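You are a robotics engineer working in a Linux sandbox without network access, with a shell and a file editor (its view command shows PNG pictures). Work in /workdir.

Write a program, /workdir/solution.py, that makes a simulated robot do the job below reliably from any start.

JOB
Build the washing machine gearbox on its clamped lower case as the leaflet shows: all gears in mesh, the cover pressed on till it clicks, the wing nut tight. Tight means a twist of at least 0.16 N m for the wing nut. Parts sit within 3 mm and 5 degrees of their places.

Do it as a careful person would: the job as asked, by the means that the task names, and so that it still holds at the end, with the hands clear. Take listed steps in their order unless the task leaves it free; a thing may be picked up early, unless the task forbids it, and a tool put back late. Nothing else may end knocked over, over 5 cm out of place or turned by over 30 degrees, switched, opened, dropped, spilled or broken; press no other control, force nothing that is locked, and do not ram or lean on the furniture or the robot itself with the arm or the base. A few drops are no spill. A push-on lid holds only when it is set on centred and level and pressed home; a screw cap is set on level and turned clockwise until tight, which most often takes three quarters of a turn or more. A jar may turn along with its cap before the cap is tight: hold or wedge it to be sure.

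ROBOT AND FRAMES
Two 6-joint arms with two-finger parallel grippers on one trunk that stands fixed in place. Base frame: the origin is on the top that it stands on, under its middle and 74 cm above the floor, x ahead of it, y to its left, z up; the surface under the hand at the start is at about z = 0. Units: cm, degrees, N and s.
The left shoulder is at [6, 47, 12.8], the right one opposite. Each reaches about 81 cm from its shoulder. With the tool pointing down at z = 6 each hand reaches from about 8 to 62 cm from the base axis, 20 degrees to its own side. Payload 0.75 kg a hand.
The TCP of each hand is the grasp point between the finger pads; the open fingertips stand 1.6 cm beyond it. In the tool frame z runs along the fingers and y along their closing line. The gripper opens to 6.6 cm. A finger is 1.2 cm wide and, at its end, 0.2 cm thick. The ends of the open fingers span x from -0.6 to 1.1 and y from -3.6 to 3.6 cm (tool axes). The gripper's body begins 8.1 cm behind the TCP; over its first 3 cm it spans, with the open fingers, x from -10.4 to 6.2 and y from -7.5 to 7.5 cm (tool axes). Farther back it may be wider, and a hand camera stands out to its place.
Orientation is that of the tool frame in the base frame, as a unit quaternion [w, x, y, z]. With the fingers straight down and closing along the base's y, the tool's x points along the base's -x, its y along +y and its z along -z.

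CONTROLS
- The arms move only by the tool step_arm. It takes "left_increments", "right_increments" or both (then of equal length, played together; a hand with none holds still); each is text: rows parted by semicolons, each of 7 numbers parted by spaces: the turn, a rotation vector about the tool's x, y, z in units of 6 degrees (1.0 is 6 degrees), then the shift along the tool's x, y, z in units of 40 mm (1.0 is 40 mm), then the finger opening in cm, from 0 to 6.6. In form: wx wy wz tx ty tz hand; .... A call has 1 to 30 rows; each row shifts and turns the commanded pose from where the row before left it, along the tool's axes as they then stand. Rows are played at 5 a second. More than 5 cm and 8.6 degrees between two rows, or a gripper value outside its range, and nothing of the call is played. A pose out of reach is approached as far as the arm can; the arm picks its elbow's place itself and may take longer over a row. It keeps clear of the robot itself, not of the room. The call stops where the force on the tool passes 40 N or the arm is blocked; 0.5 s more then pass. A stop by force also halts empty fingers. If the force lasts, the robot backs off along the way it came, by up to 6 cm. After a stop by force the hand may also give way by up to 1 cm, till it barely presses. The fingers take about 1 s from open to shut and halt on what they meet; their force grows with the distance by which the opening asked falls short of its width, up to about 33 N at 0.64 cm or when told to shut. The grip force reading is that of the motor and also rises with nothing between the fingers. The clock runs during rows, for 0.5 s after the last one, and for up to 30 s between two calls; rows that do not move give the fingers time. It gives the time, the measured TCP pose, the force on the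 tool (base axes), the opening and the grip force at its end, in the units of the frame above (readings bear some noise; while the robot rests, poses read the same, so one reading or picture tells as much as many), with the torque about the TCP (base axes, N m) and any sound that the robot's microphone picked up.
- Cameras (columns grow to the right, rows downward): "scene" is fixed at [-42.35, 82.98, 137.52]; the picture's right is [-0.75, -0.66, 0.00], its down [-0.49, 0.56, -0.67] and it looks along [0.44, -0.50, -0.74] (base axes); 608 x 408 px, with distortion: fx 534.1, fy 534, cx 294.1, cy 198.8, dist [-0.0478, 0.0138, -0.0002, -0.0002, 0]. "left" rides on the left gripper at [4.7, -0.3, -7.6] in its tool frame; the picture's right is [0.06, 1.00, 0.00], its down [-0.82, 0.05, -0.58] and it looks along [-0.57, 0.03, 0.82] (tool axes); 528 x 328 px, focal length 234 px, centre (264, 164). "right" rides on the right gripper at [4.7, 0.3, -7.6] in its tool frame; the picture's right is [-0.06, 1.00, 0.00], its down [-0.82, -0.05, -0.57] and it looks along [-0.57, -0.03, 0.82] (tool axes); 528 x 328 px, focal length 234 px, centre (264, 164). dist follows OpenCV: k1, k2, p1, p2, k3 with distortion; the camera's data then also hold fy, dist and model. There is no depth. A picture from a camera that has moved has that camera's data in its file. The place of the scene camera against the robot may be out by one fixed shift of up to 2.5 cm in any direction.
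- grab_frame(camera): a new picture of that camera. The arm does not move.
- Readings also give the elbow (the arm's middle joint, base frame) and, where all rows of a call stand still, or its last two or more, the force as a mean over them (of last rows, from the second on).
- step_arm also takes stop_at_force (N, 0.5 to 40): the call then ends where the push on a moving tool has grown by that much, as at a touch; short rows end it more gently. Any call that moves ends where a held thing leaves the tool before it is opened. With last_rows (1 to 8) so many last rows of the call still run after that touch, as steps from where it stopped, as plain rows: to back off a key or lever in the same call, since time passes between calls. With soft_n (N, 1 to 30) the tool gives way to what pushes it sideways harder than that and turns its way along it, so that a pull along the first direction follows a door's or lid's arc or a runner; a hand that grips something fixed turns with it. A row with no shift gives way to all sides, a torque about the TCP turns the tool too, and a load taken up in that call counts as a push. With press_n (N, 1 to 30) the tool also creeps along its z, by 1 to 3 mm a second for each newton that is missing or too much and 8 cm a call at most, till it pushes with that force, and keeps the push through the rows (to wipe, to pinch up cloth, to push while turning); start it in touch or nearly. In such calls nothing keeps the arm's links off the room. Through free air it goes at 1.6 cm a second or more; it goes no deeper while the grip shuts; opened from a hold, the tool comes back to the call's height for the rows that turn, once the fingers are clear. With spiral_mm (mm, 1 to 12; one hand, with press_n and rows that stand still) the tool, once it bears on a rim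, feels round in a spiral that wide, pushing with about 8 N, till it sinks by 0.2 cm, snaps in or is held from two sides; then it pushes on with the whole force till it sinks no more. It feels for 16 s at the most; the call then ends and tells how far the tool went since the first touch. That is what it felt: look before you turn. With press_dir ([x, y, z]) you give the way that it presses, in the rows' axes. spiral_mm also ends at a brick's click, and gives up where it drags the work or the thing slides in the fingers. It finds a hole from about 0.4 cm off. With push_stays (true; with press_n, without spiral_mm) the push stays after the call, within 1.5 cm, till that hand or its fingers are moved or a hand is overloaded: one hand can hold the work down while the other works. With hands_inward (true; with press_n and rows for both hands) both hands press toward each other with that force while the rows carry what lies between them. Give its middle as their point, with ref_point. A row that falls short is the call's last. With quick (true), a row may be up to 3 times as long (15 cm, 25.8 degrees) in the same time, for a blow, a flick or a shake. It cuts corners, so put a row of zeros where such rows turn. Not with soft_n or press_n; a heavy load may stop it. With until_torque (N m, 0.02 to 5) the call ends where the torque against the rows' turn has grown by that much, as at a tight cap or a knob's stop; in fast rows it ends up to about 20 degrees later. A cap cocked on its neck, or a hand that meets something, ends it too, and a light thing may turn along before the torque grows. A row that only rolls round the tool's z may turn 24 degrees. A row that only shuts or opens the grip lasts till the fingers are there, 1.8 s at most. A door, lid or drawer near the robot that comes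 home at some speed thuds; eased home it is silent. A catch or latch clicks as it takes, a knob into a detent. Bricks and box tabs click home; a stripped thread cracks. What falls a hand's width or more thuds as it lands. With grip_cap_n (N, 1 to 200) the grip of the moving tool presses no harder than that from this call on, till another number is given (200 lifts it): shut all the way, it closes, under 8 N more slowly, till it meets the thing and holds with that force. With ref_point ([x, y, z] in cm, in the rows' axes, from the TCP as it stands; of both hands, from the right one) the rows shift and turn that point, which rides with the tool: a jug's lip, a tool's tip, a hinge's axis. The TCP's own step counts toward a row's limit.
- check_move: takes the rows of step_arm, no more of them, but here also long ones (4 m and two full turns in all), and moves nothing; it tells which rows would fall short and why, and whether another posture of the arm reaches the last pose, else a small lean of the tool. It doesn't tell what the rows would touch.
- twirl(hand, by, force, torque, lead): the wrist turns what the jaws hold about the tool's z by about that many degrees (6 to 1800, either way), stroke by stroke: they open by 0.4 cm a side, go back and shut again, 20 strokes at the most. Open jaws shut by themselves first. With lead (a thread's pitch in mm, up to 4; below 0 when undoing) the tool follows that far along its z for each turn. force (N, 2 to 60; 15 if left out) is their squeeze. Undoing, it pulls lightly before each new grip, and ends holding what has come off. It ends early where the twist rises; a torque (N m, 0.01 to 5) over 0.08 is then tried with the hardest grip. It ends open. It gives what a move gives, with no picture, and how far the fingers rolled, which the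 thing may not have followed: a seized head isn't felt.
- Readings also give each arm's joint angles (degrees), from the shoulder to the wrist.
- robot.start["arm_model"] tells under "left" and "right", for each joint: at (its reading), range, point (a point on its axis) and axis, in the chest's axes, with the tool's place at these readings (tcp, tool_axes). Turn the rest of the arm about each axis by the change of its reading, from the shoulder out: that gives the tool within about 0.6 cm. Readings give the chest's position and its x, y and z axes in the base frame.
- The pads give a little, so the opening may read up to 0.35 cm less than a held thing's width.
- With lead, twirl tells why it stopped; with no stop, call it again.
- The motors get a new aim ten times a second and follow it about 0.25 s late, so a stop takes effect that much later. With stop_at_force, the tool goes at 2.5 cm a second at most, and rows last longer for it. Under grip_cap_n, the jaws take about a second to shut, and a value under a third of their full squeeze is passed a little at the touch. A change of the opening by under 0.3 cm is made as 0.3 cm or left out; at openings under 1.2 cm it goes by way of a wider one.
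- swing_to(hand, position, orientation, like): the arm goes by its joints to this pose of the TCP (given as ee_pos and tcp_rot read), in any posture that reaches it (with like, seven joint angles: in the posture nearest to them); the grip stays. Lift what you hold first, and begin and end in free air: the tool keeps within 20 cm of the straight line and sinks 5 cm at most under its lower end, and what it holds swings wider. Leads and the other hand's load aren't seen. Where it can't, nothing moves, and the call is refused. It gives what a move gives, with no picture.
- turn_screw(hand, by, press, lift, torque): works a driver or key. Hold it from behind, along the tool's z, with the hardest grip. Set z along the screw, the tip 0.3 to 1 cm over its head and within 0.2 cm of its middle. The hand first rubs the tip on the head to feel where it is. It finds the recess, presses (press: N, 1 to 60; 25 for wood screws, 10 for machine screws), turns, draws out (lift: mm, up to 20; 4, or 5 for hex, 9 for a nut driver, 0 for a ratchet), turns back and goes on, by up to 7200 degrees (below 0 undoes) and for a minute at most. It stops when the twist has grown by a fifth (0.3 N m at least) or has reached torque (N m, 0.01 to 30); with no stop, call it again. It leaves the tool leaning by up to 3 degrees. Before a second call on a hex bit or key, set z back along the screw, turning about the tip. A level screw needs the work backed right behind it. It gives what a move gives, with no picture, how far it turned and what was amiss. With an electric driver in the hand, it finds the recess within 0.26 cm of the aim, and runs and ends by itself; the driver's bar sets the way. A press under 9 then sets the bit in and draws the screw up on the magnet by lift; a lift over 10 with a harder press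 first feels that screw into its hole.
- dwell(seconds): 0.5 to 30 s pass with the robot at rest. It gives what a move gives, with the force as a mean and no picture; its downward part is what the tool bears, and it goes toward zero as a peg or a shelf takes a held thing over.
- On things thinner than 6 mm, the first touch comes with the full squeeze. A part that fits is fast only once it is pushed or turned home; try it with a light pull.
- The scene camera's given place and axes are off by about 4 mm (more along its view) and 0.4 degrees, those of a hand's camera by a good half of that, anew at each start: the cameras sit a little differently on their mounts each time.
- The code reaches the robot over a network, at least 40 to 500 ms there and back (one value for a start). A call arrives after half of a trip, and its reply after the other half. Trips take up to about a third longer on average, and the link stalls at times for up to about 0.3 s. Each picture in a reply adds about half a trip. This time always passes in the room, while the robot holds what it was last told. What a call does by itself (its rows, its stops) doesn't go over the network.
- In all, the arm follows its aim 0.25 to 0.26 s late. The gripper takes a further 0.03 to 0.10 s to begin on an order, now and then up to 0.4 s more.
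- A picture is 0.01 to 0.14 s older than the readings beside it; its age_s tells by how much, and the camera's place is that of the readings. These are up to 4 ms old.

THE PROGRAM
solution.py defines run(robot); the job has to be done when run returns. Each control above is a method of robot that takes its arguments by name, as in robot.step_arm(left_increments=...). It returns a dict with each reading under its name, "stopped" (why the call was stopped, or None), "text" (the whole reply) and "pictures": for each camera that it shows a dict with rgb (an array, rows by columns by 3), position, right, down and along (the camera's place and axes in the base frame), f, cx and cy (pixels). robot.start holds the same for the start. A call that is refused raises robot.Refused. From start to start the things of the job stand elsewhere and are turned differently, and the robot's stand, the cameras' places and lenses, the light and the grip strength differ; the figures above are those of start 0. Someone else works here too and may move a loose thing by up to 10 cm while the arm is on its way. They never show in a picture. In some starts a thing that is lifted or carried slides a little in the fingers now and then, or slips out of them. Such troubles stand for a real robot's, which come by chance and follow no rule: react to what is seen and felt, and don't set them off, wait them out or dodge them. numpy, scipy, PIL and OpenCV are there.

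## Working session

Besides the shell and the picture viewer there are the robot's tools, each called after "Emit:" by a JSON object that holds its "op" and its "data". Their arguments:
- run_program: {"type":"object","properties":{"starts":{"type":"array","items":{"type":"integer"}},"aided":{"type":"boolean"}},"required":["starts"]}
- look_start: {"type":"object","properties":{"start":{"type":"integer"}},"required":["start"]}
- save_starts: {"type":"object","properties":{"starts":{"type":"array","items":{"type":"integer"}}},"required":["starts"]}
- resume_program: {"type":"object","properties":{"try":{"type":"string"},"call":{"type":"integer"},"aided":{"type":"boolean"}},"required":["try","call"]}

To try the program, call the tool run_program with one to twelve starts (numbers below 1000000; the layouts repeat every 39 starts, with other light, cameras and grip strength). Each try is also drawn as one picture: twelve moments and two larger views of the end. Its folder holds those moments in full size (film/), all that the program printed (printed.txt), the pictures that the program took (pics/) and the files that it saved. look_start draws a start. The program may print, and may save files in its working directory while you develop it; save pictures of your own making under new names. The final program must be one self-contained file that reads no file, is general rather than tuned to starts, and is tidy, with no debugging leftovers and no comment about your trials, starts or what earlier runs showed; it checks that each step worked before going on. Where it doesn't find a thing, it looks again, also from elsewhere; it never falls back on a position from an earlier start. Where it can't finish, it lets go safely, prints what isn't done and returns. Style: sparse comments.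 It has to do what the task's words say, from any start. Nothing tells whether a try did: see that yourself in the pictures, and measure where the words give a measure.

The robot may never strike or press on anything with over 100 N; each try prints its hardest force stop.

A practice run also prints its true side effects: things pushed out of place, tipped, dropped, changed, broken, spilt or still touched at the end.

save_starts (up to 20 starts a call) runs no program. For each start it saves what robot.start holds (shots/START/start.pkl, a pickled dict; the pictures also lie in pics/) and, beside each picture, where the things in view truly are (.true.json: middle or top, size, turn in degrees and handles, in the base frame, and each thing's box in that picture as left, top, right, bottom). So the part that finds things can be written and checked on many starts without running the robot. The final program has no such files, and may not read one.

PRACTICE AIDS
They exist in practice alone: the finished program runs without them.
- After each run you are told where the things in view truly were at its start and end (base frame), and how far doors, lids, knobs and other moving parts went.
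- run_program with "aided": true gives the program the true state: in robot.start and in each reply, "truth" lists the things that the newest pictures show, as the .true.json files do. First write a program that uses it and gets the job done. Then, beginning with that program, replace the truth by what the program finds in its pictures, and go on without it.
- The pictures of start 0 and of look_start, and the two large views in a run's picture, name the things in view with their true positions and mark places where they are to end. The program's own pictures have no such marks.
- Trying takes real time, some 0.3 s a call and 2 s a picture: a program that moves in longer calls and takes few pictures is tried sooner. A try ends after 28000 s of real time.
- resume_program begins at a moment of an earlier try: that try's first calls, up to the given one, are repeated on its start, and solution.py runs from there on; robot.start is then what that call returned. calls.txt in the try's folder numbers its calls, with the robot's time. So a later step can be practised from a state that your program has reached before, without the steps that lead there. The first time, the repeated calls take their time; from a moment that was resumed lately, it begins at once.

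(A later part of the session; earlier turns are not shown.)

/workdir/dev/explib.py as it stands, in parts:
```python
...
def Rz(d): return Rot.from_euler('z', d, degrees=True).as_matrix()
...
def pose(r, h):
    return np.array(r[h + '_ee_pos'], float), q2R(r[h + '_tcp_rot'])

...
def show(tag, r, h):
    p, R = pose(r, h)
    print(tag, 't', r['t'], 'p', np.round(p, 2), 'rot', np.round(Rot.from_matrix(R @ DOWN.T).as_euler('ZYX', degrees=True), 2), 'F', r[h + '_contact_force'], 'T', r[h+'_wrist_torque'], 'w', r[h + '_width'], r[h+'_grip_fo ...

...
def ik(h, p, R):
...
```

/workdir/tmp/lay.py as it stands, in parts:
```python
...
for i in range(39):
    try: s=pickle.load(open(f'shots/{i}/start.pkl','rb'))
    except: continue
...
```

Emit:
{"op": "run_program", "data": {"starts": [0,1], "aided": true}}

```text
start 0: the program ran to its end; ended at 183 s after 200 calls; force stops 0; side effects: none; picture: runs/006_start0/film.png
truly, at the start (base frame, cm): planet carrier middle [31.4, 9.4, 1.6], turned -66.0 degrees; planet gear middle [29.1, 20.6, 1.2], turned -68.0 degrees; planet gear middle [30.4, -2.4, 1.2], turned -14.0 degrees; planet gear middle [14.5, 9.4, 1.2], turned 40.0 degrees; planet gear middle [27.4, -12.6, 1.2], turned 21.0 degrees; sun gear shaft middle [19.9, -0.1, 4.0], turned -171.0 degrees; ring gear middle [45.6, 26.4, 0.8], turned 55.0 degrees; belt pulley middle [27.4, -23.2, 1.1], turned -93.0 degrees; gearbox cover middle [40.1, -29.2, 1.4], turned -98.0 degrees; wing nut middle [18.8, -27.0, 1.1], turned -15.0 degrees; leaflet middle [62.6, -7.0, 13.3], turned -88.0 degrees; buzzer middle [42.7, 45.5, 1.8], turned -90.0 degrees; white relay middle [37.7, 46.7, 1.9], turned -90.0 degrees
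truly, at the end (base frame, cm): planet carrier middle [31.4, 9.4, 1.6], turned -66.0 degrees; planet gear middle [29.1, 20.6, 1.2], turned -68.0 degrees; planet gear middle [30.4, -2.4, 1.2], turned -14.0 degrees; planet gear middle [14.5, 9.4, 1.2], turned 40.0 degrees; planet gear middle [27.4, -12.6, 1.2], turned 21.0 degrees; sun gear shaft middle [19.9, -0.1, 4.0], turned -171.0 degrees; ring gear middle [45.6, 26.4, 0.8], turned 55.0 degrees; belt pulley middle [27.4, -23.2, 1.1], turned -93.0 degrees; gearbox cover middle [40.1, -29.2, 1.4], turned -98.0 degrees; wing nut middle [18.8, -27.0, 1.1], turned -15.0 degrees; leaflet middle [62.6, -7.0, 13.3], turned -88.0 degrees; white relay middle [37.7, 46.7, 1.9], turned -90.0 degrees; buzzer middle [42.7, 45.5, 1.8], turned -90.0 degrees; ceramic fuse middle [32.7, 52.5, 2.1], turned -90.0 degrees; rectifier module middle [37.7, 53.0, 2.1], turned -90.0 degrees; control card middle [42.7, 51.0, 2.5], turned -90.0 degrees
swing t 1.8 p [30.24 34.79 24.34] rot [-0.11  1.26  0.8 ] F [4.3, -3.4, 3.1] T [0.08, 0.14, 0.04] w 6.59 0.0 q [26.8, -15.5, 0.0, 103.6, -0.1, 93.5, 26.7] stop None 
t: 1.8
left_ee_pos: [30.24, 34.79, 24.34]
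left_tcp_rot: [-0.011, 0.001, 1.0, 0.007]
left_contact_force: [4.3, -3.4, 3.1]
left_wrist_torque: [0.08, 0.14, 0.04]
left_width: 6.59
left_grip_force: 0.0
left_joint angles: [26.8, -15.5, 0.0, 103.6, -0.1, 93.5, 26.7]
left_elbow: [3.89, 48.0, 43.3]
right_ee_pos: [30.81, -17.65, 29.39]
right_tcp_rot: [-0.003, -0.001, 1.0, -0.004]
right_contact_force: [-1.3, -2.3, -2.4]
right_wrist_torque: [0.12, -0.06, 0.05]
right_width: 6.59
right_grip_force: 0.1
right_joint angles: [49.9, 7.1, 0.0, 68.4, -0.1, 105.1, 49.7]
right_elbow: [12.2, -39.7, 41.8]
chest position: [0.0, -0.03, 12.79]
chest axes: [[1.0, 0.0, 0.0], [0.0, 1.0, 0.0], [0.0, 0.0, 1.0]]
swing t 3.3 p [ 38.72 -10.19  18.33] rot [4.79e+01 1.49e+00 3.00e-02] F [-6.2, -6.9, -2.9] T [-0.13, 0.03, 0.01] w 6.59 0.0 q [48.4, 29.2, 0.0, 56.6, 0.0, 95.7, 0.5] stop None 
go [ 39. -10.  14.] t 4.3 p [ 38.89 -10.08  13.47] rot [48.    0.97 -0.2 ] F [4.2, 3.4, 3.4] T [-0.03, 0.09, -0.01] w 6.59 0.1 q [48.4, 29.4, 0.0, 65.6, -0.1, 86.1, 0.3] stop None

start 1: the program ran to its end; ended at 209 s after 200 calls; force stops 0; side effects: none; picture: runs/006_start1/film.png
truly, at the start (base frame, cm): planet carrier middle [44.9, 16.6, 1.6], turned 95.0 degrees; planet gear middle [19.8, -10.4, 1.2], turned -31.0 degrees; planet gear middle [11.4, 18.1, 1.2], turned 34.0 degrees; planet gear middle [15.4, 2.2, 1.2], turned 160.0 degrees; planet gear middle [47.2, 2.5, 1.2], turned 26.0 degrees; sun gear shaft middle [34.5, 11.7, 4.0], turned 57.0 degrees; ring gear middle [53.7, 32.2, 0.8], turned -108.0 degrees; belt pulley middle [20.5, -31.3, 1.1], turned 173.0 degrees; gearbox cover middle [47.3, -23.4, 1.4], turned -96.0 degrees; wing nut middle [36.7, -40.8, 1.1], turned -121.0 degrees; leaflet middle [64.8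, -1.2, 13.3], turned -90.0 degrees; white relay middle [37.7, 46.7, 1.9], turned -90.0 degrees; buzzer middle [42.7, 45.5, 1.8], turned -90.0 degrees; ceramic fuse middle [32.7, 52.5, 2.1], turned -90.0 degrees; control card middle [42.7, 51.0, 2.5], turned -90.0 degrees; rectifier module middle [37.7, 53.0, 2.1], turned -90.0 degrees
truly, at the end (base frame, cm): planet carrier middle [44.9, 16.6, 1.6], turned 95.0 degrees; planet gear middle [19.8, -10.4, 1.2], turned -31.0 degrees; planet gear middle [11.4, 18.1, 1.2], turned 34.0 degrees; planet gear middle [15.4, 2.2, 1.2], turned 160.0 degrees; planet gear middle [47.2, 2.5, 1.2], turned 26.0 degrees; sun gear shaft middle [34.5, 11.7, 4.0], turned 57.0 degrees; ring gear middle [53.7, 32.2, 0.8], turned -108.0 degrees; belt pulley middle [20.5, -31.3, 1.1], turned 173.0 degrees; gearbox cover middle [47.3, -23.4, 1.4], turned -96.0 degrees; leaflet middle [64.8, -1.2, 13.3], turned -90.0 degrees; white relay middle [37.7, 46.7, 1.9], turned -90.0 degrees; buzzer middle [42.7, 45.5, 1.8], turned -90.0 degrees; ceramic fuse middle [32.7, 52.5, 2.1], turned -90.0 degrees; rectifier module middle [37.7, 53.0, 2.1], turned -90.0 degrees; control card middle [42.7, 51.0, 2.5], turned -90.0 degrees; pink parts block middle [37.7, 52.5, 1.2], turned -90.0 degrees
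swing t 1.5 p [30.22 34.73 24.28] rot [-0.1   1.49  0.92] F [5.6, -2.1, 3.3] T [0.07, 0.14, 0.07] w 6.6 0.1 q [26.9, -15.4, 0.0, 103.6, -0.1, 93.6, 26.7] stop None 
t: 1.5
left_ee_pos: [30.22, 34.73, 24.28]
left_tcp_rot: [-0.013, 0.001, 1.0, 0.008]
left_contact_force: [5.6, -2.1, 3.3]
left_wrist_torque: [0.07, 0.14, 0.07]
left_width: 6.6
left_grip_force: 0.1
left_joint angles: [26.9, -15.4, 0.0, 103.6, -0.1, 93.6, 26.7]
left_elbow: [4.0, 48.01, 43.31]
right_ee_pos: [34.72, -6.87, 23.13]
right_tcp_rot: [-0.005, -0.002, 1.0, -0.005]
right_contact_force: [0.6, 1.0, -0.1]
right_wrist_torque: [0.0, -0.01, -0.03]
right_width: 6.6
right_grip_force: 0.0
right_joint angles: [54.3, 31.3, 0.0, 43.7, 0.2, 105.9, 54.2]
right_elbow: [18.0, -30.2, 35.29]
chest position: [-0.01, -0.01, 12.81]
chest axes: [[1.0, 0.0, 0.0], [0.0, 1.0, 0.0], [0.0, 0.0, 1.0]]
swing t 3.2 p [39.01 -9.78 17.07] rot [48.16  2.41 -0.05] F [6.3, 7.3, 2.3] T [-0.05, 0.15, -0.02] w 6.6 0.1 q [48.4, 31.2, 0.0, 55.7, 0.0, 95.6, 0.2] stop None 
go [ 39. -10.  14.] t 4.3 p [38.86 -9.99 12.08] rot [48.16  2.41 -0.05] F [5.5, 6.3, 1.0] T [-0.08, 0.14, -0.01] w 6.6 0.1 q [48.4, 31.0, 0.0, 65.6, 0.0, 85.9, 0.1] stop None
```

```bash
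cd /workdir; ls runs; python3 -c "import matplotlib; print(matplotlib.__version__)"; pip list 2>/dev/null; which gcc g++ cc
```

```text
002_start6
003_start0
004_start3
005_start1
006_start0
006_start1Traceback (most recent call last):
  File "<string>", line 1, in <module>
    import matplotlib; print(matplotlib.__version__)
    ^^^^^^^^^^^^^^^^^
ModuleNotFoundError: No module named 'matplotlib'
which: no gcc in (/usr/local/sbin:/usr/local/bin:/usr/sbin:/usr/bin:/sbin:/bin)
which: no g++ in (/usr/local/sbin:/usr/local/bin:/usr/sbin:/usr/bin:/sbin:/bin)
which: no cc in (/usr/local/sbin:/usr/local/bin:/usr/sbin:/usr/bin:/sbin:/bin)
```

```bash
cd /workdir && cat > dev/plot.py <<'E'
import cv2, numpy as np
COL=[(255,0,0),(0,0,255),(0,150,0),(200,0,200),(0,160,200),(0,0,0),(150,150,0)]
def plot(series, W=900, H=220, title='', lines=True):
    im=np.full((H,W,3),255,np.uint8)
    series=[(np.arange(len(s)),np.asarray(s,float)) if not isinstance(s,tuple) else (np.asarray(s[0],float),np.asarray(s[1],float)) for s in series]
    x0=min(s[0].min() for s in series); x1=max(s[0].max() for s in series)+1e-9
    y0=min(np.nanmin(s[1]) for s in series); y1=max(np.nanmax(s[1]) for s in series)+1e-9
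    X=lambda x:50+(x-x0)/(x1-x0)*(W-60); Y=lambda y:H-15-(y-y0)/(y1-y0)*(H-30)
    def ticks(a,b):
        st=10**np.floor(np.log10((b-a)/3)); st*= 5 if (b-a)/st>20 else 2 if (b-a)/st>8 else 1
        return np.arange(np.ceil(a/st),np.floor(b/st)+1)*st
    for y in ticks(y0,y1):
        cv2.line(im,(50,int(Y(y))),(W,int(Y(y))),(220,220,220) if abs(y)>1e-9 else (120,120,120)); cv2.putText(im,'%.4g'%y,(0,int(Y(y))+4),0,0.38,(0,0,0))
    for x in ticks(x0,x1):
        cv2.line(im,(int(X(x)),0),(int(X(x)),H-15),(230,230,230)); cv2.putText(im,'%.4g'%x,(int(X(x))-8,H-3),0,0.38,(0,0,0))
    for (x,y),c in zip(series,COL*3):
        ok=np.isfinite(y); P=np.c_[X(x[ok]),Y(y[ok])].round().astype(np.int32)
        if lines: cv2.polylines(im,[P],False,c,1,cv2.LINE_AA)
        for p in P: cv2.circle(im,tuple(map(int,p)),1 if lines else 2,c,-1)
    cv2.putText(im,title,(55,12),0,0.45,(0,0,0))
    return im
def grid(ims,cols,out='/workdir/tmp/a.png'):
    H=max(i.shape[0] for i in ims); W=max(i.shape[1] for i in ims)
    ims=[cv2.copyMakeBorder(i,0,H-i.shape[0],0,W-i.shape[1],0) for i in ims]
    while len(ims)%cols: ims.append(np.zeros_like(ims[0]))
    cv2.imwrite(out,np.vstack([np.hstack(ims[i:i+cols]) for i in range(0,len(ims),cols)]))
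E
cat > tmp/an.py <<'E'
import sys; sys.path.insert(0,'dev')
from explib import *; from plot import *
ims={}
for s in (0,1):
    L=pickle.load(open(f'runs/006_start{s}/log.pkl','rb'))
    qc=np.array([ik('right',*e['cmd']) for e in L]); qm=np.array([ik('right',*pose(e['read'],'right')) for e in L])
    qr=np.array([np.delete(e['read']['right_joint angles'],2) for e in L])
    print((qm-qr).mean(0),(qm-qr).std(0))
    for j in range(6): ims[j,s]=plot([qc[:,j],qm[:,j]],title=f'start {s} joint {j}',H=250)
grid([ims[j,s] for j in range(6) for s in (0,1)],2)
E
python3 tmp/an.py
```

```text
[-0.00563974 -0.01949312  0.02820385 -0.00018612 -0.05968476  0.06365703] [0.03507963 0.05259059 0.07970376 0.04120907 0.08062428 0.05416989]
[ 0.00079301 -0.02117969  0.0369589  -0.00396993 -0.05985038  0.07859653] [0.03450209 0.05120709 0.07738507 0.04489157 0.07954176 0.05995574]
```

View /workdir/tmp/a.png

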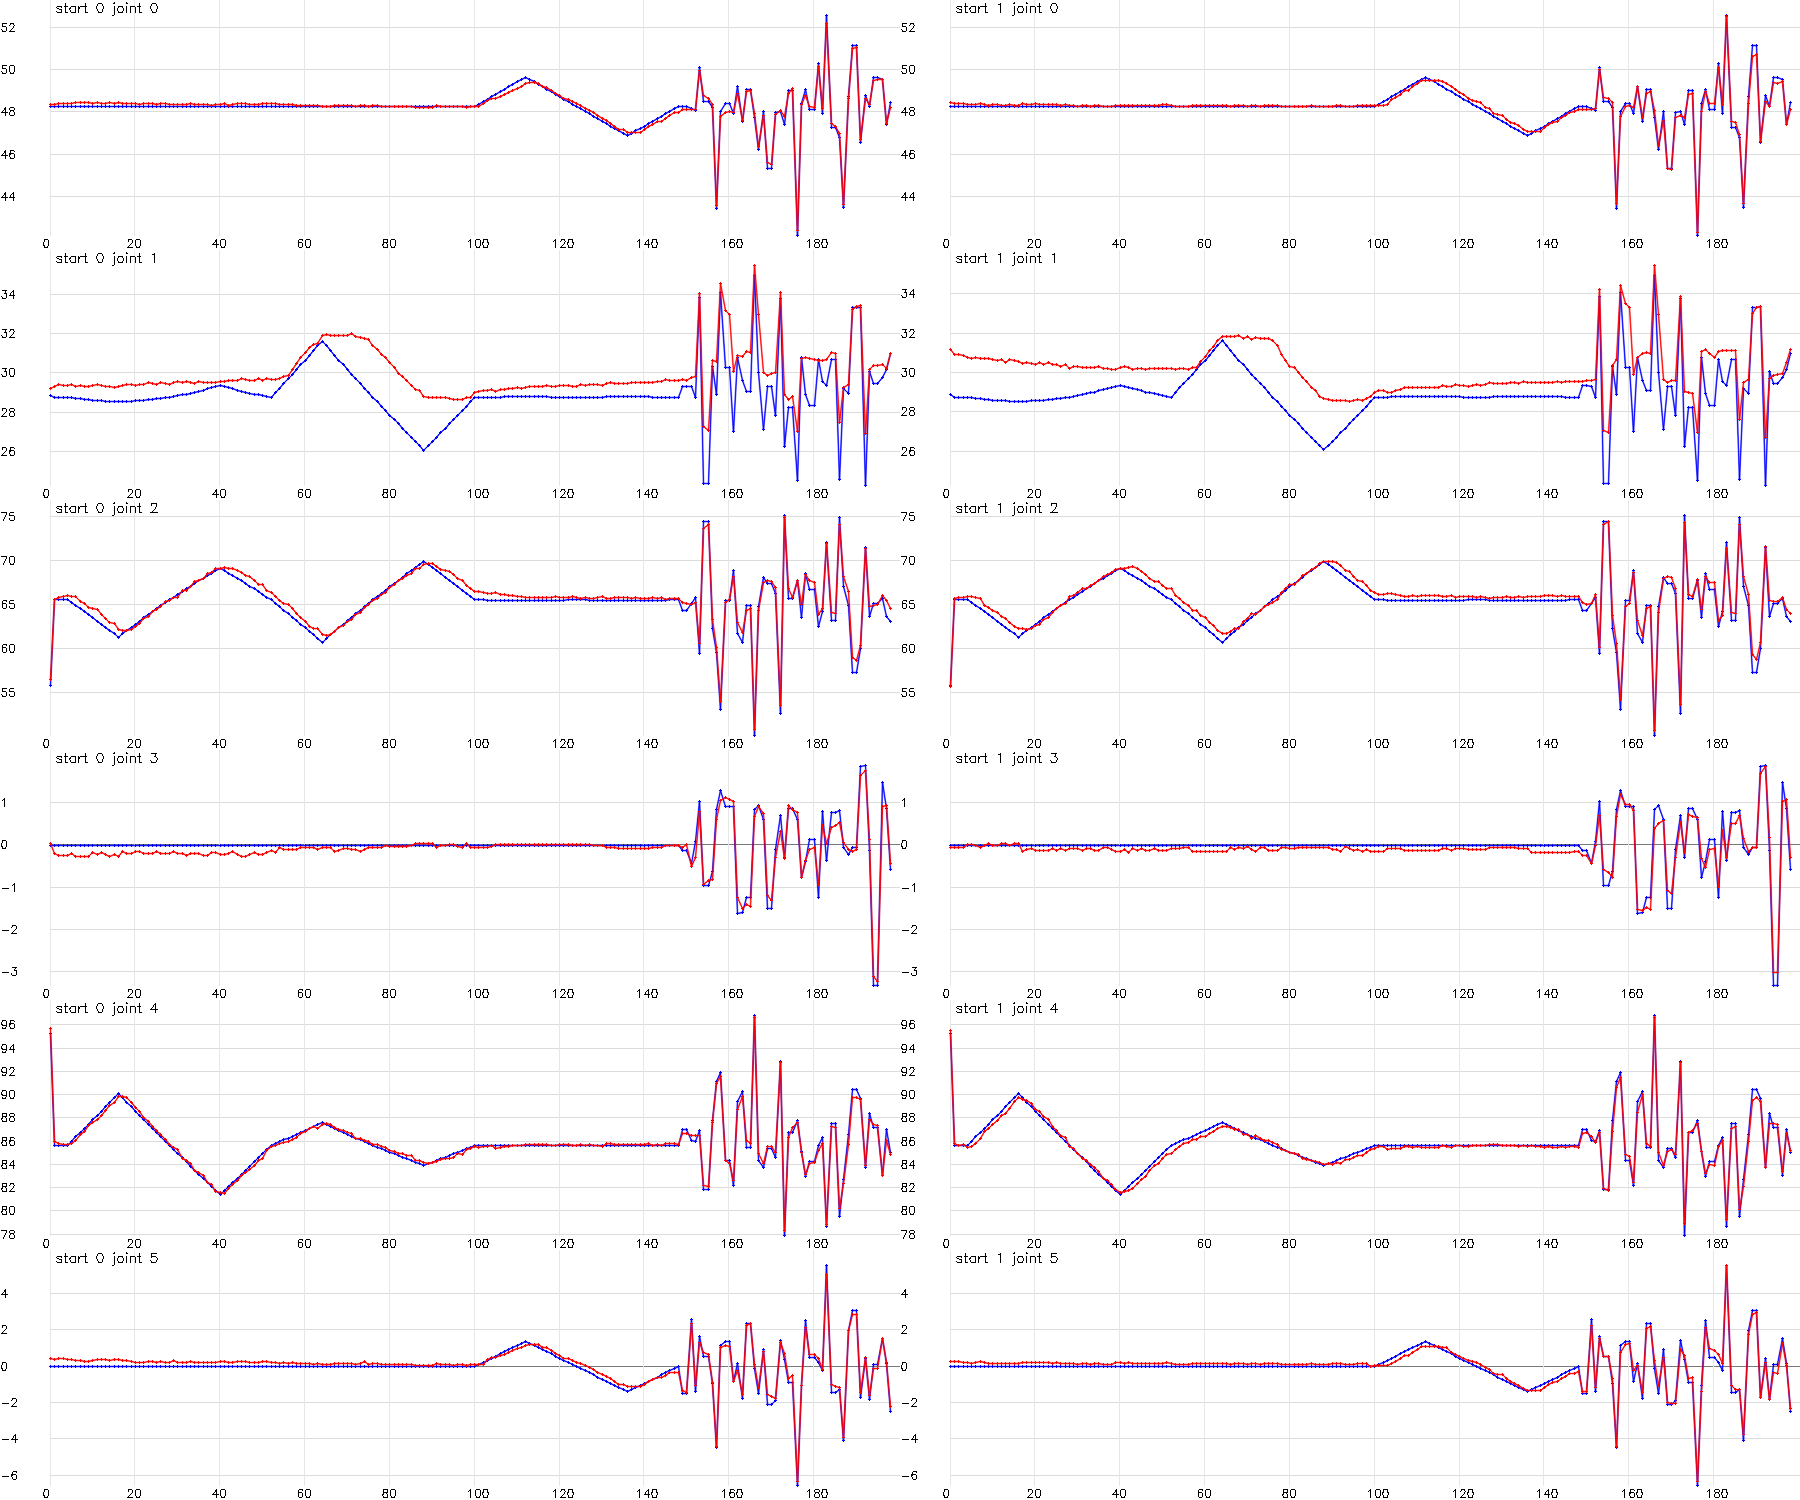

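```bash
cd /workdir && cat > tmp/an.py <<'E'
import sys; sys.path.insert(0,'dev')
from explib import *; from plot import *
np.set_printoptions(precision=2,suppress=True,linewidth=200)
ims={}
for s in (0,1):
    L=pickle.load(open(f'runs/006_start{s}/log.pkl','rb'))
    qc=np.array([ik('right',*e['cmd']) for e in L]); qm=np.array([ik('right',*pose(e['read'],'right')) for e in L])
    qr=np.array([np.delete(e['read']['right_joint angles'],2) for e in L])
    q=(qm+qr)/2
    for j in range(6): ims[j,s]=plot([q[:,j]-qc[:,j], np.r_[0,np.clip(np.diff(qc[:,j]),-.3,.3)]],title=f'start {s} joint {j}',H=200)
    P=np.array([e['read']['right_ee_pos'] for e in L])-np.array([e['cmd'][0] for e in L])
    P=P@Rz(48.27)
    ims[6,s]=plot([P[:150,0],P[:150,1]],title='rad, tan err',H=200)
    F=np.array([e['read']['right_contact_force'] for e in L])@Rz(48.27)
    ims[7,s]=plot([F[:,0],F[:,1],F[:,2]],title='F',H=200)
    for i in list(range(0,6))+[i+k for i in range(150,199) if L[i]['tag']=='dwell' for k in (-1,0)]:
        print(i,L[i]['tag'],L[i]['read']['t'],L[i]['read']['right_ee_pos'],L[i]['read']['right_elbow'],qr[i]-qc[i])
grid([ims[j,s] for j in range(8) for s in (0,1)],2)
E
python3 tmp/an.py
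```

```text
0 sw 3.3 [38.72, -10.19, 18.33] [19.19, -32.21, 36.1] [0.13 0.31 0.81 0.   0.38 0.5 ]
1 c 4.3 [38.89, -10.08, 13.47] [19.2, -32.11, 35.99] [ 0.13  0.62  0.07 -0.1   0.41  0.3 ]
2 dwell 5.9 [38.86, -10.11, 13.3] [19.2, -32.11, 35.99] [ 0.13  0.62  0.37 -0.2   0.11  0.3 ]
3 dwell 7.5 [38.84, -10.11, 13.26] [19.2, -32.11, 35.99] [ 0.13  0.62  0.47 -0.2   0.11  0.3 ]
4 dwell 9.2 [38.83, -10.11, 13.24] [19.2, -32.11, 35.99] [ 0.13  0.62  0.47 -0.2   0.11  0.3 ]
5 z 10.0 [38.82, -10.11, 13.23] [19.2, -32.11, 35.99] [ 0.13  0.65  0.79 -0.2  -0.25  0.3 ]
149 rnd 129.2 [38.95, -10.27, 13.37] [19.39, -32.08, 35.9] [-0.17  0.25  1.05  0.11 -0.43  0.19]
150 dwell 130.8 [38.96, -10.23, 13.47] [19.39, -32.08, 35.9] [-0.17  0.35  0.75  0.11 -0.23  0.09]
154 rnd 134.7 [37.46, -11.57, 11.11] [18.59, -32.7, 36.71] [ 0.27  2.9  -0.84  0.05  0.53  0.12]
155 dwell 136.3 [37.39, -11.75, 11.01] [18.48, -32.8, 36.82] [ 0.17  2.7  -0.34  0.05  0.33  0.12]
159 rnd 140.4 [39.25, -9.5, 10.33] [20.29, -31.1, 34.71] [-0.41  2.92 -0.3   0.17  0.03 -0.3 ]
160 dwell 142.0 [39.21, -9.53, 10.34] [20.29, -31.1, 34.71] [-0.41  2.72 -0.1   0.17 -0.07 -0.3 ]
164 rnd 145.3 [39.13, -9.66, 12.6] [19.51, -31.51, 35.4] [-0.06  2.01 -0.55 -0.16  0.62 -0.15]
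165 dwell 146.9 [39.11, -9.64, 12.55] [19.51, -31.51, 35.4] [-0.06  1.91 -0.35 -0.16  0.42 -0.15]
169 rnd 150.6 [40.39, -12.46, 11.94] [20.1, -32.6, 35.8] [0.25 0.59 0.26 0.29 0.29 0.41]
170 dwell 152.2 [40.48, -12.53, 11.9] [20.1, -32.6, 35.8] [0.15 0.69 0.16 0.19 0.29 0.31]
174 rnd 156.3 [37.88, -10.0, 13.44] [18.89, -32.19, 36.21] [-0.13  0.45  0.97  0.02 -0.33  0.3 ]
175 dwell 157.9 [37.81, -9.82, 13.83] [18.9, -32.12, 36.2] [0.07 0.55 0.17 0.02 0.37 0.3 ]
179 rnd 162.0 [38.79, -10.27, 11.18] [19.59, -31.7, 35.51] [ 0.15  2.35  1.   -0.24 -0.18  0.13]
180 dwell 163.6 [38.85, -10.26, 11.32] [19.59, -31.8, 35.6] [ 0.05  2.35  0.9  -0.14 -0.08  0.13]
184 rnd 167.5 [39.43, -10.36, 12.81] [19.91, -31.89, 35.49] [ 0.23  0.23  0.97 -0.39 -0.38  0.34]
185 dwell 169.1 [39.51, -10.38, 12.87] [19.91, -31.91, 35.38] [ 0.13  0.33  0.77 -0.39 -0.18  0.24]
189 rnd 172.9 [37.93, -7.61, 13.51] [19.48, -30.28, 34.6] [-0.14 -0.14  1.66 -0.05 -0.65 -0.29]
190 dwell 174.5 [37.98, -7.51, 13.53] [19.48, -30.28, 34.6] [-0.04  0.06  1.26 -0.05 -0.55 -0.29]
194 rnd 178.3 [38.78, -10.29, 12.97] [19.21, -31.49, 35.69] [-0.15  0.91 -0.21  0.23  0.38 -0.31]
195 dwell 179.9 [38.77, -10.31, 12.9] [19.21, -31.49, 35.69] [-0.15  0.91 -0.11  0.13  0.28 -0.31]
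0 sw 3.2 [39.01, -9.78, 17.07] [19.69, -31.61, 35.42] [ 0.13  2.31 -0.09  0.    0.28  0.2 ]
1 c 4.3 [38.86, -9.99, 12.08] [19.6, -31.61, 35.5] [0.13 2.22 0.07 0.   0.21 0.1 ]
2 dwell 6.1 [38.86, -10.0, 12.02] [19.59, -31.7, 35.49] [0.13 2.12 0.27 0.   0.01 0.1 ]
3 dwell 7.8 [38.86, -10.01, 12.04] [19.59, -31.7, 35.49] [0.13 2.12 0.27 0.   0.01 0.1 ]
4 dwell 9.6 [38.87, -10.02, 12.06] [19.59, -31.7, 35.49] [0.13 2.02 0.37 0.   0.01 0.1 ]
5 z 10.5 [38.87, -10.03, 12.07] [19.59, -31.7, 35.49] [ 0.13  2.05  0.69  0.   -0.35  0.1 ]
149 rnd 149.1 [39.01, -10.29, 13.47] [19.4, -32.1, 35.89] [-0.17  0.25  0.75 -0.09 -0.23  0.09]
150 dwell 150.9 [39.02, -10.26, 13.51] [19.4, -32.1, 35.89] [-0.17  0.35  0.65 -0.09 -0.13  0.09]
154 rnd 155.2 [37.37, -11.61, 11.02] [18.51, -32.69, 36.8] [ 0.17  2.8  -0.44  0.45  0.23 -0.08]
155 dwell 156.9 [37.32, -11.74, 10.93] [18.51, -32.79, 36.81] [ 0.17  2.6   0.06  0.25  0.03 -0.08]
159 rnd 161.6 [39.1, -9.4, 10.24] [20.3, -31.01, 34.49] [-0.11  3.22 -0.6   0.07  0.43 -0.2 ]
160 dwell 163.3 [39.02, -9.43, 10.22] [20.31, -31.01, 34.6] [-0.11  3.02 -0.4   0.07  0.43 -0.2 ]
164 rnd 167.1 [39.22, -9.72, 12.54] [19.51, -31.49, 35.41] [-0.16  2.01 -0.45 -0.16  0.42 -0.35]
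165 dwell 168.9 [39.16, -9.66, 12.47] [19.51, -31.49, 35.41] [-0.06  2.01 -0.25 -0.16  0.22 -0.15]
169 rnd 173.1 [40.49, -12.64, 11.97] [19.99, -32.82, 35.99] [-0.05  0.29  0.76  0.39 -0.21  0.11]
170 dwell 174.8 [40.53, -12.68, 11.96] [20.08, -32.82, 35.91] [-0.05  0.29  0.66  0.39 -0.11  0.01]
174 rnd 179.5 [38.02, -9.96, 13.5] [19.0, -32.12, 36.2] [-0.13  0.75  0.47 -0.18 -0.03  0.3 ]
175 dwell 181.2 [38.03, -9.92, 13.64] [19.0, -32.12, 36.2] [-0.13  0.75  0.17 -0.18  0.07  0.3 ]
179 rnd 186.0 [38.77, -10.13, 11.03] [19.61, -31.6, 35.5] [ 0.25  2.65  0.9  -0.14 -0.28  0.43]
180 dwell 187.8 [38.79, -10.11, 11.22] [19.6, -31.69, 35.53] [ 0.25  2.45  0.8  -0.14 -0.28  0.43]
184 rnd 192.0 [39.37, -10.24, 12.69] [19.9, -31.8, 35.41] [ 0.23  0.53  0.87 -0.19 -0.38  0.24]
185 dwell 193.8 [39.4, -10.25, 12.78] [19.9, -31.8, 35.41] [ 0.23  0.53  0.67 -0.19 -0.18  0.14]
189 rnd 198.0 [38.12, -7.86, 13.5] [19.5, -30.53, 34.68] [-0.44 -0.34  2.06  0.05 -0.95 -0.29]
190 dwell 199.8 [38.13, -7.7, 13.53] [19.61, -30.42, 34.6] [-0.44 -0.04  1.56  0.05 -0.65 -0.19]
194 rnd 204.0 [38.71, -10.46, 13.2] [19.11, -31.69, 35.81] [-0.25  0.41  0.09  0.33  0.38 -0.61]
195 dwell 205.7 [38.73, -10.47, 13.17] [19.11, -31.69, 35.81] [-0.25  0.41  0.19  0.23  0.38 -0.61]
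```

View /workdir/tmp/a.png

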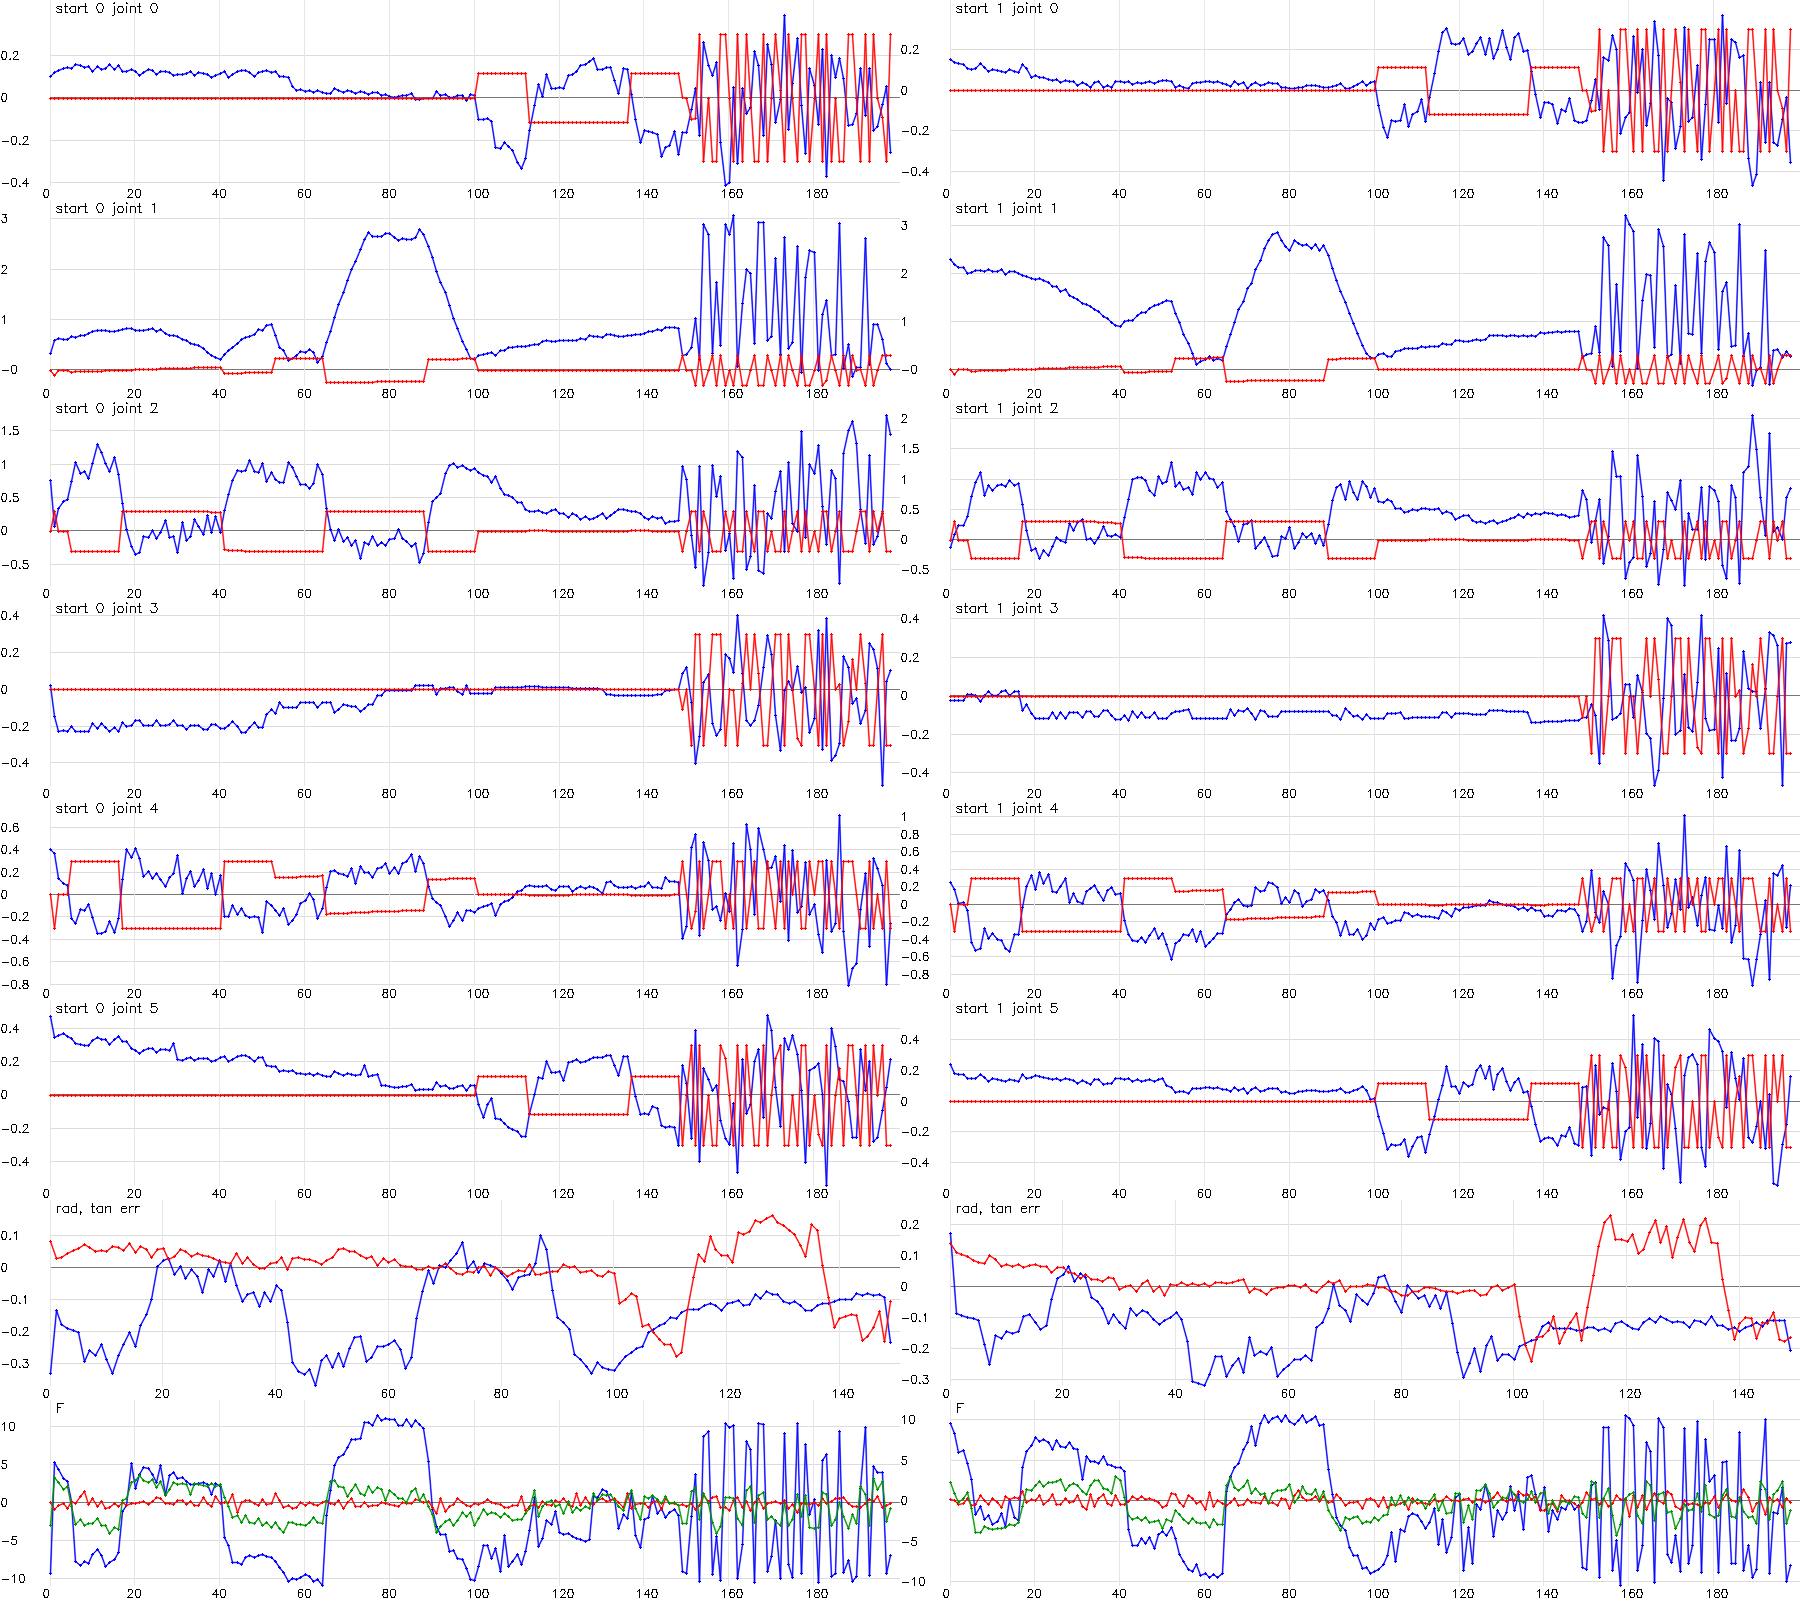

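```bash
cd /workdir && cat > tmp/an.py <<'E'
import sys; sys.path.insert(0,'dev')
from explib import *; from plot import *
import json
def proj(c,P):
    d=P-c['position']; z=d@c['along']; x=d@c['right']/z; y=d@c['down']/z
    if 'dist' in c:
        k1,k2,p1,p2,k3=c['dist']; r=x*x+y*y; g=1+k1*r+k2*r*r+k3*r**3
        x,y=x*g+2*p1*x*y+p2*(r+2*x*x),y*g+p1*(r+2*y*y)+2*p2*x*y
    return np.stack([c['cx']+c['f']*x,c['cy']+c.get('fy',c['f'])*y],-1)
S=3.3
xs=np.arange(75,-10,-1/S); ys=np.arange(55,-85,-1/S)
G=np.stack(np.broadcast_arrays(xs[:,None],ys[None],0.5),-1)
ims=[]
for i in range(20):
    s=pickle.load(open(f'shots/{i}/start.pkl','rb')); c=s['pictures']['scene']
    uv=proj(c,G).astype(np.float32)
    im=cv2.remap(c['rgb'][...,::-1].copy(),uv[...,0],uv[...,1],cv2.INTER_CUBIC)
    for y in (47,-47): cv2.circle(im,(int((55-y)*S),int((75-6)*S)),int(55*S),(0,255,255))
    cv2.putText(im,str(i),(3,14),0,0.5,(0,255,255),1)
    ims.append(im)
    print(i,c.get('model'),c.get('dist'),c['cx'],c['cy'], s['pictures']['left'].keys() if i==0 else '')
grid(ims,4)
grid([pickle.load(open(f'shots/{i}/start.pkl','rb'))['pictures']['right']['rgb'][200::-1,-30:30:-1,::-1].copy() for i in range(20)]+[pickle.load(open(f'shots/{i}/start.pkl','rb'))['pictures']['left']['rgb'][200::-1,-30:30:-1,::-1].copy() for i in range(16)],4,'tmp/b.png')
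E
python3 tmp/an.py
```

```text
0 radial [-0.0478  0.0138 -0.0002 -0.0002  0.    ] 294.1 198.8 dict_keys(['position', 'right', 'down', 'along', 'f', 'cx', 'cy', 'age_s', 'rgb'])
1 radial [-0.0478  0.0138 -0.0002 -0.0002  0.    ] 294.1 198.8 
2 radial [-0.0478  0.0138 -0.0002 -0.0002  0.    ] 294.1 198.8 
3 radial [-0.0478  0.0138 -0.0002 -0.0002  0.    ] 294.1 198.8 
4 radial [-0.0478  0.0138 -0.0002 -0.0002  0.    ] 294.1 198.8 
5 radial [-0.0478  0.0138 -0.0002 -0.0002  0.    ] 294.1 198.8 
6 radial [-0.0478  0.0138 -0.0002 -0.0002  0.    ] 294.1 198.8 
7 radial [-0.0478  0.0138 -0.0002 -0.0002  0.    ] 294.1 198.8 
8 radial [-0.0478  0.0138 -0.0002 -0.0002  0.    ] 294.1 198.8 
9 radial [-0.0478  0.0138 -0.0002 -0.0002  0.    ] 294.1 198.8 
10 radial [-0.0478  0.0138 -0.0002 -0.0002  0.    ] 294.1 198.8 
11 radial [-0.0478  0.0138 -0.0002 -0.0002  0.    ] 294.1 198.8 
12 radial [-0.0478  0.0138 -0.0002 -0.0002  0.    ] 294.1 198.8 
13 radial [-0.0478  0.0138 -0.0002 -0.0002  0.    ] 294.1 198.8 
14 radial [-0.0478  0.0138 -0.0002 -0.0002  0.    ] 294.1 198.8 
15 radial [-0.0478  0.0138 -0.0002 -0.0002  0.    ] 294.1 198.8 
16 radial [-0.0478  0.0138 -0.0002 -0.0002  0.    ] 294.1 198.8 
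17 radial [-0.0478  0.0138 -0.0002 -0.0002  0.    ] 294.1 198.8 
18 radial [-0.0478  0.0138 -0.0002 -0.0002  0.    ] 294.1 198.8 
19 radial [-0.0478  0.0138 -0.0002 -0.0002  0.    ] 294.1 198.8 
```

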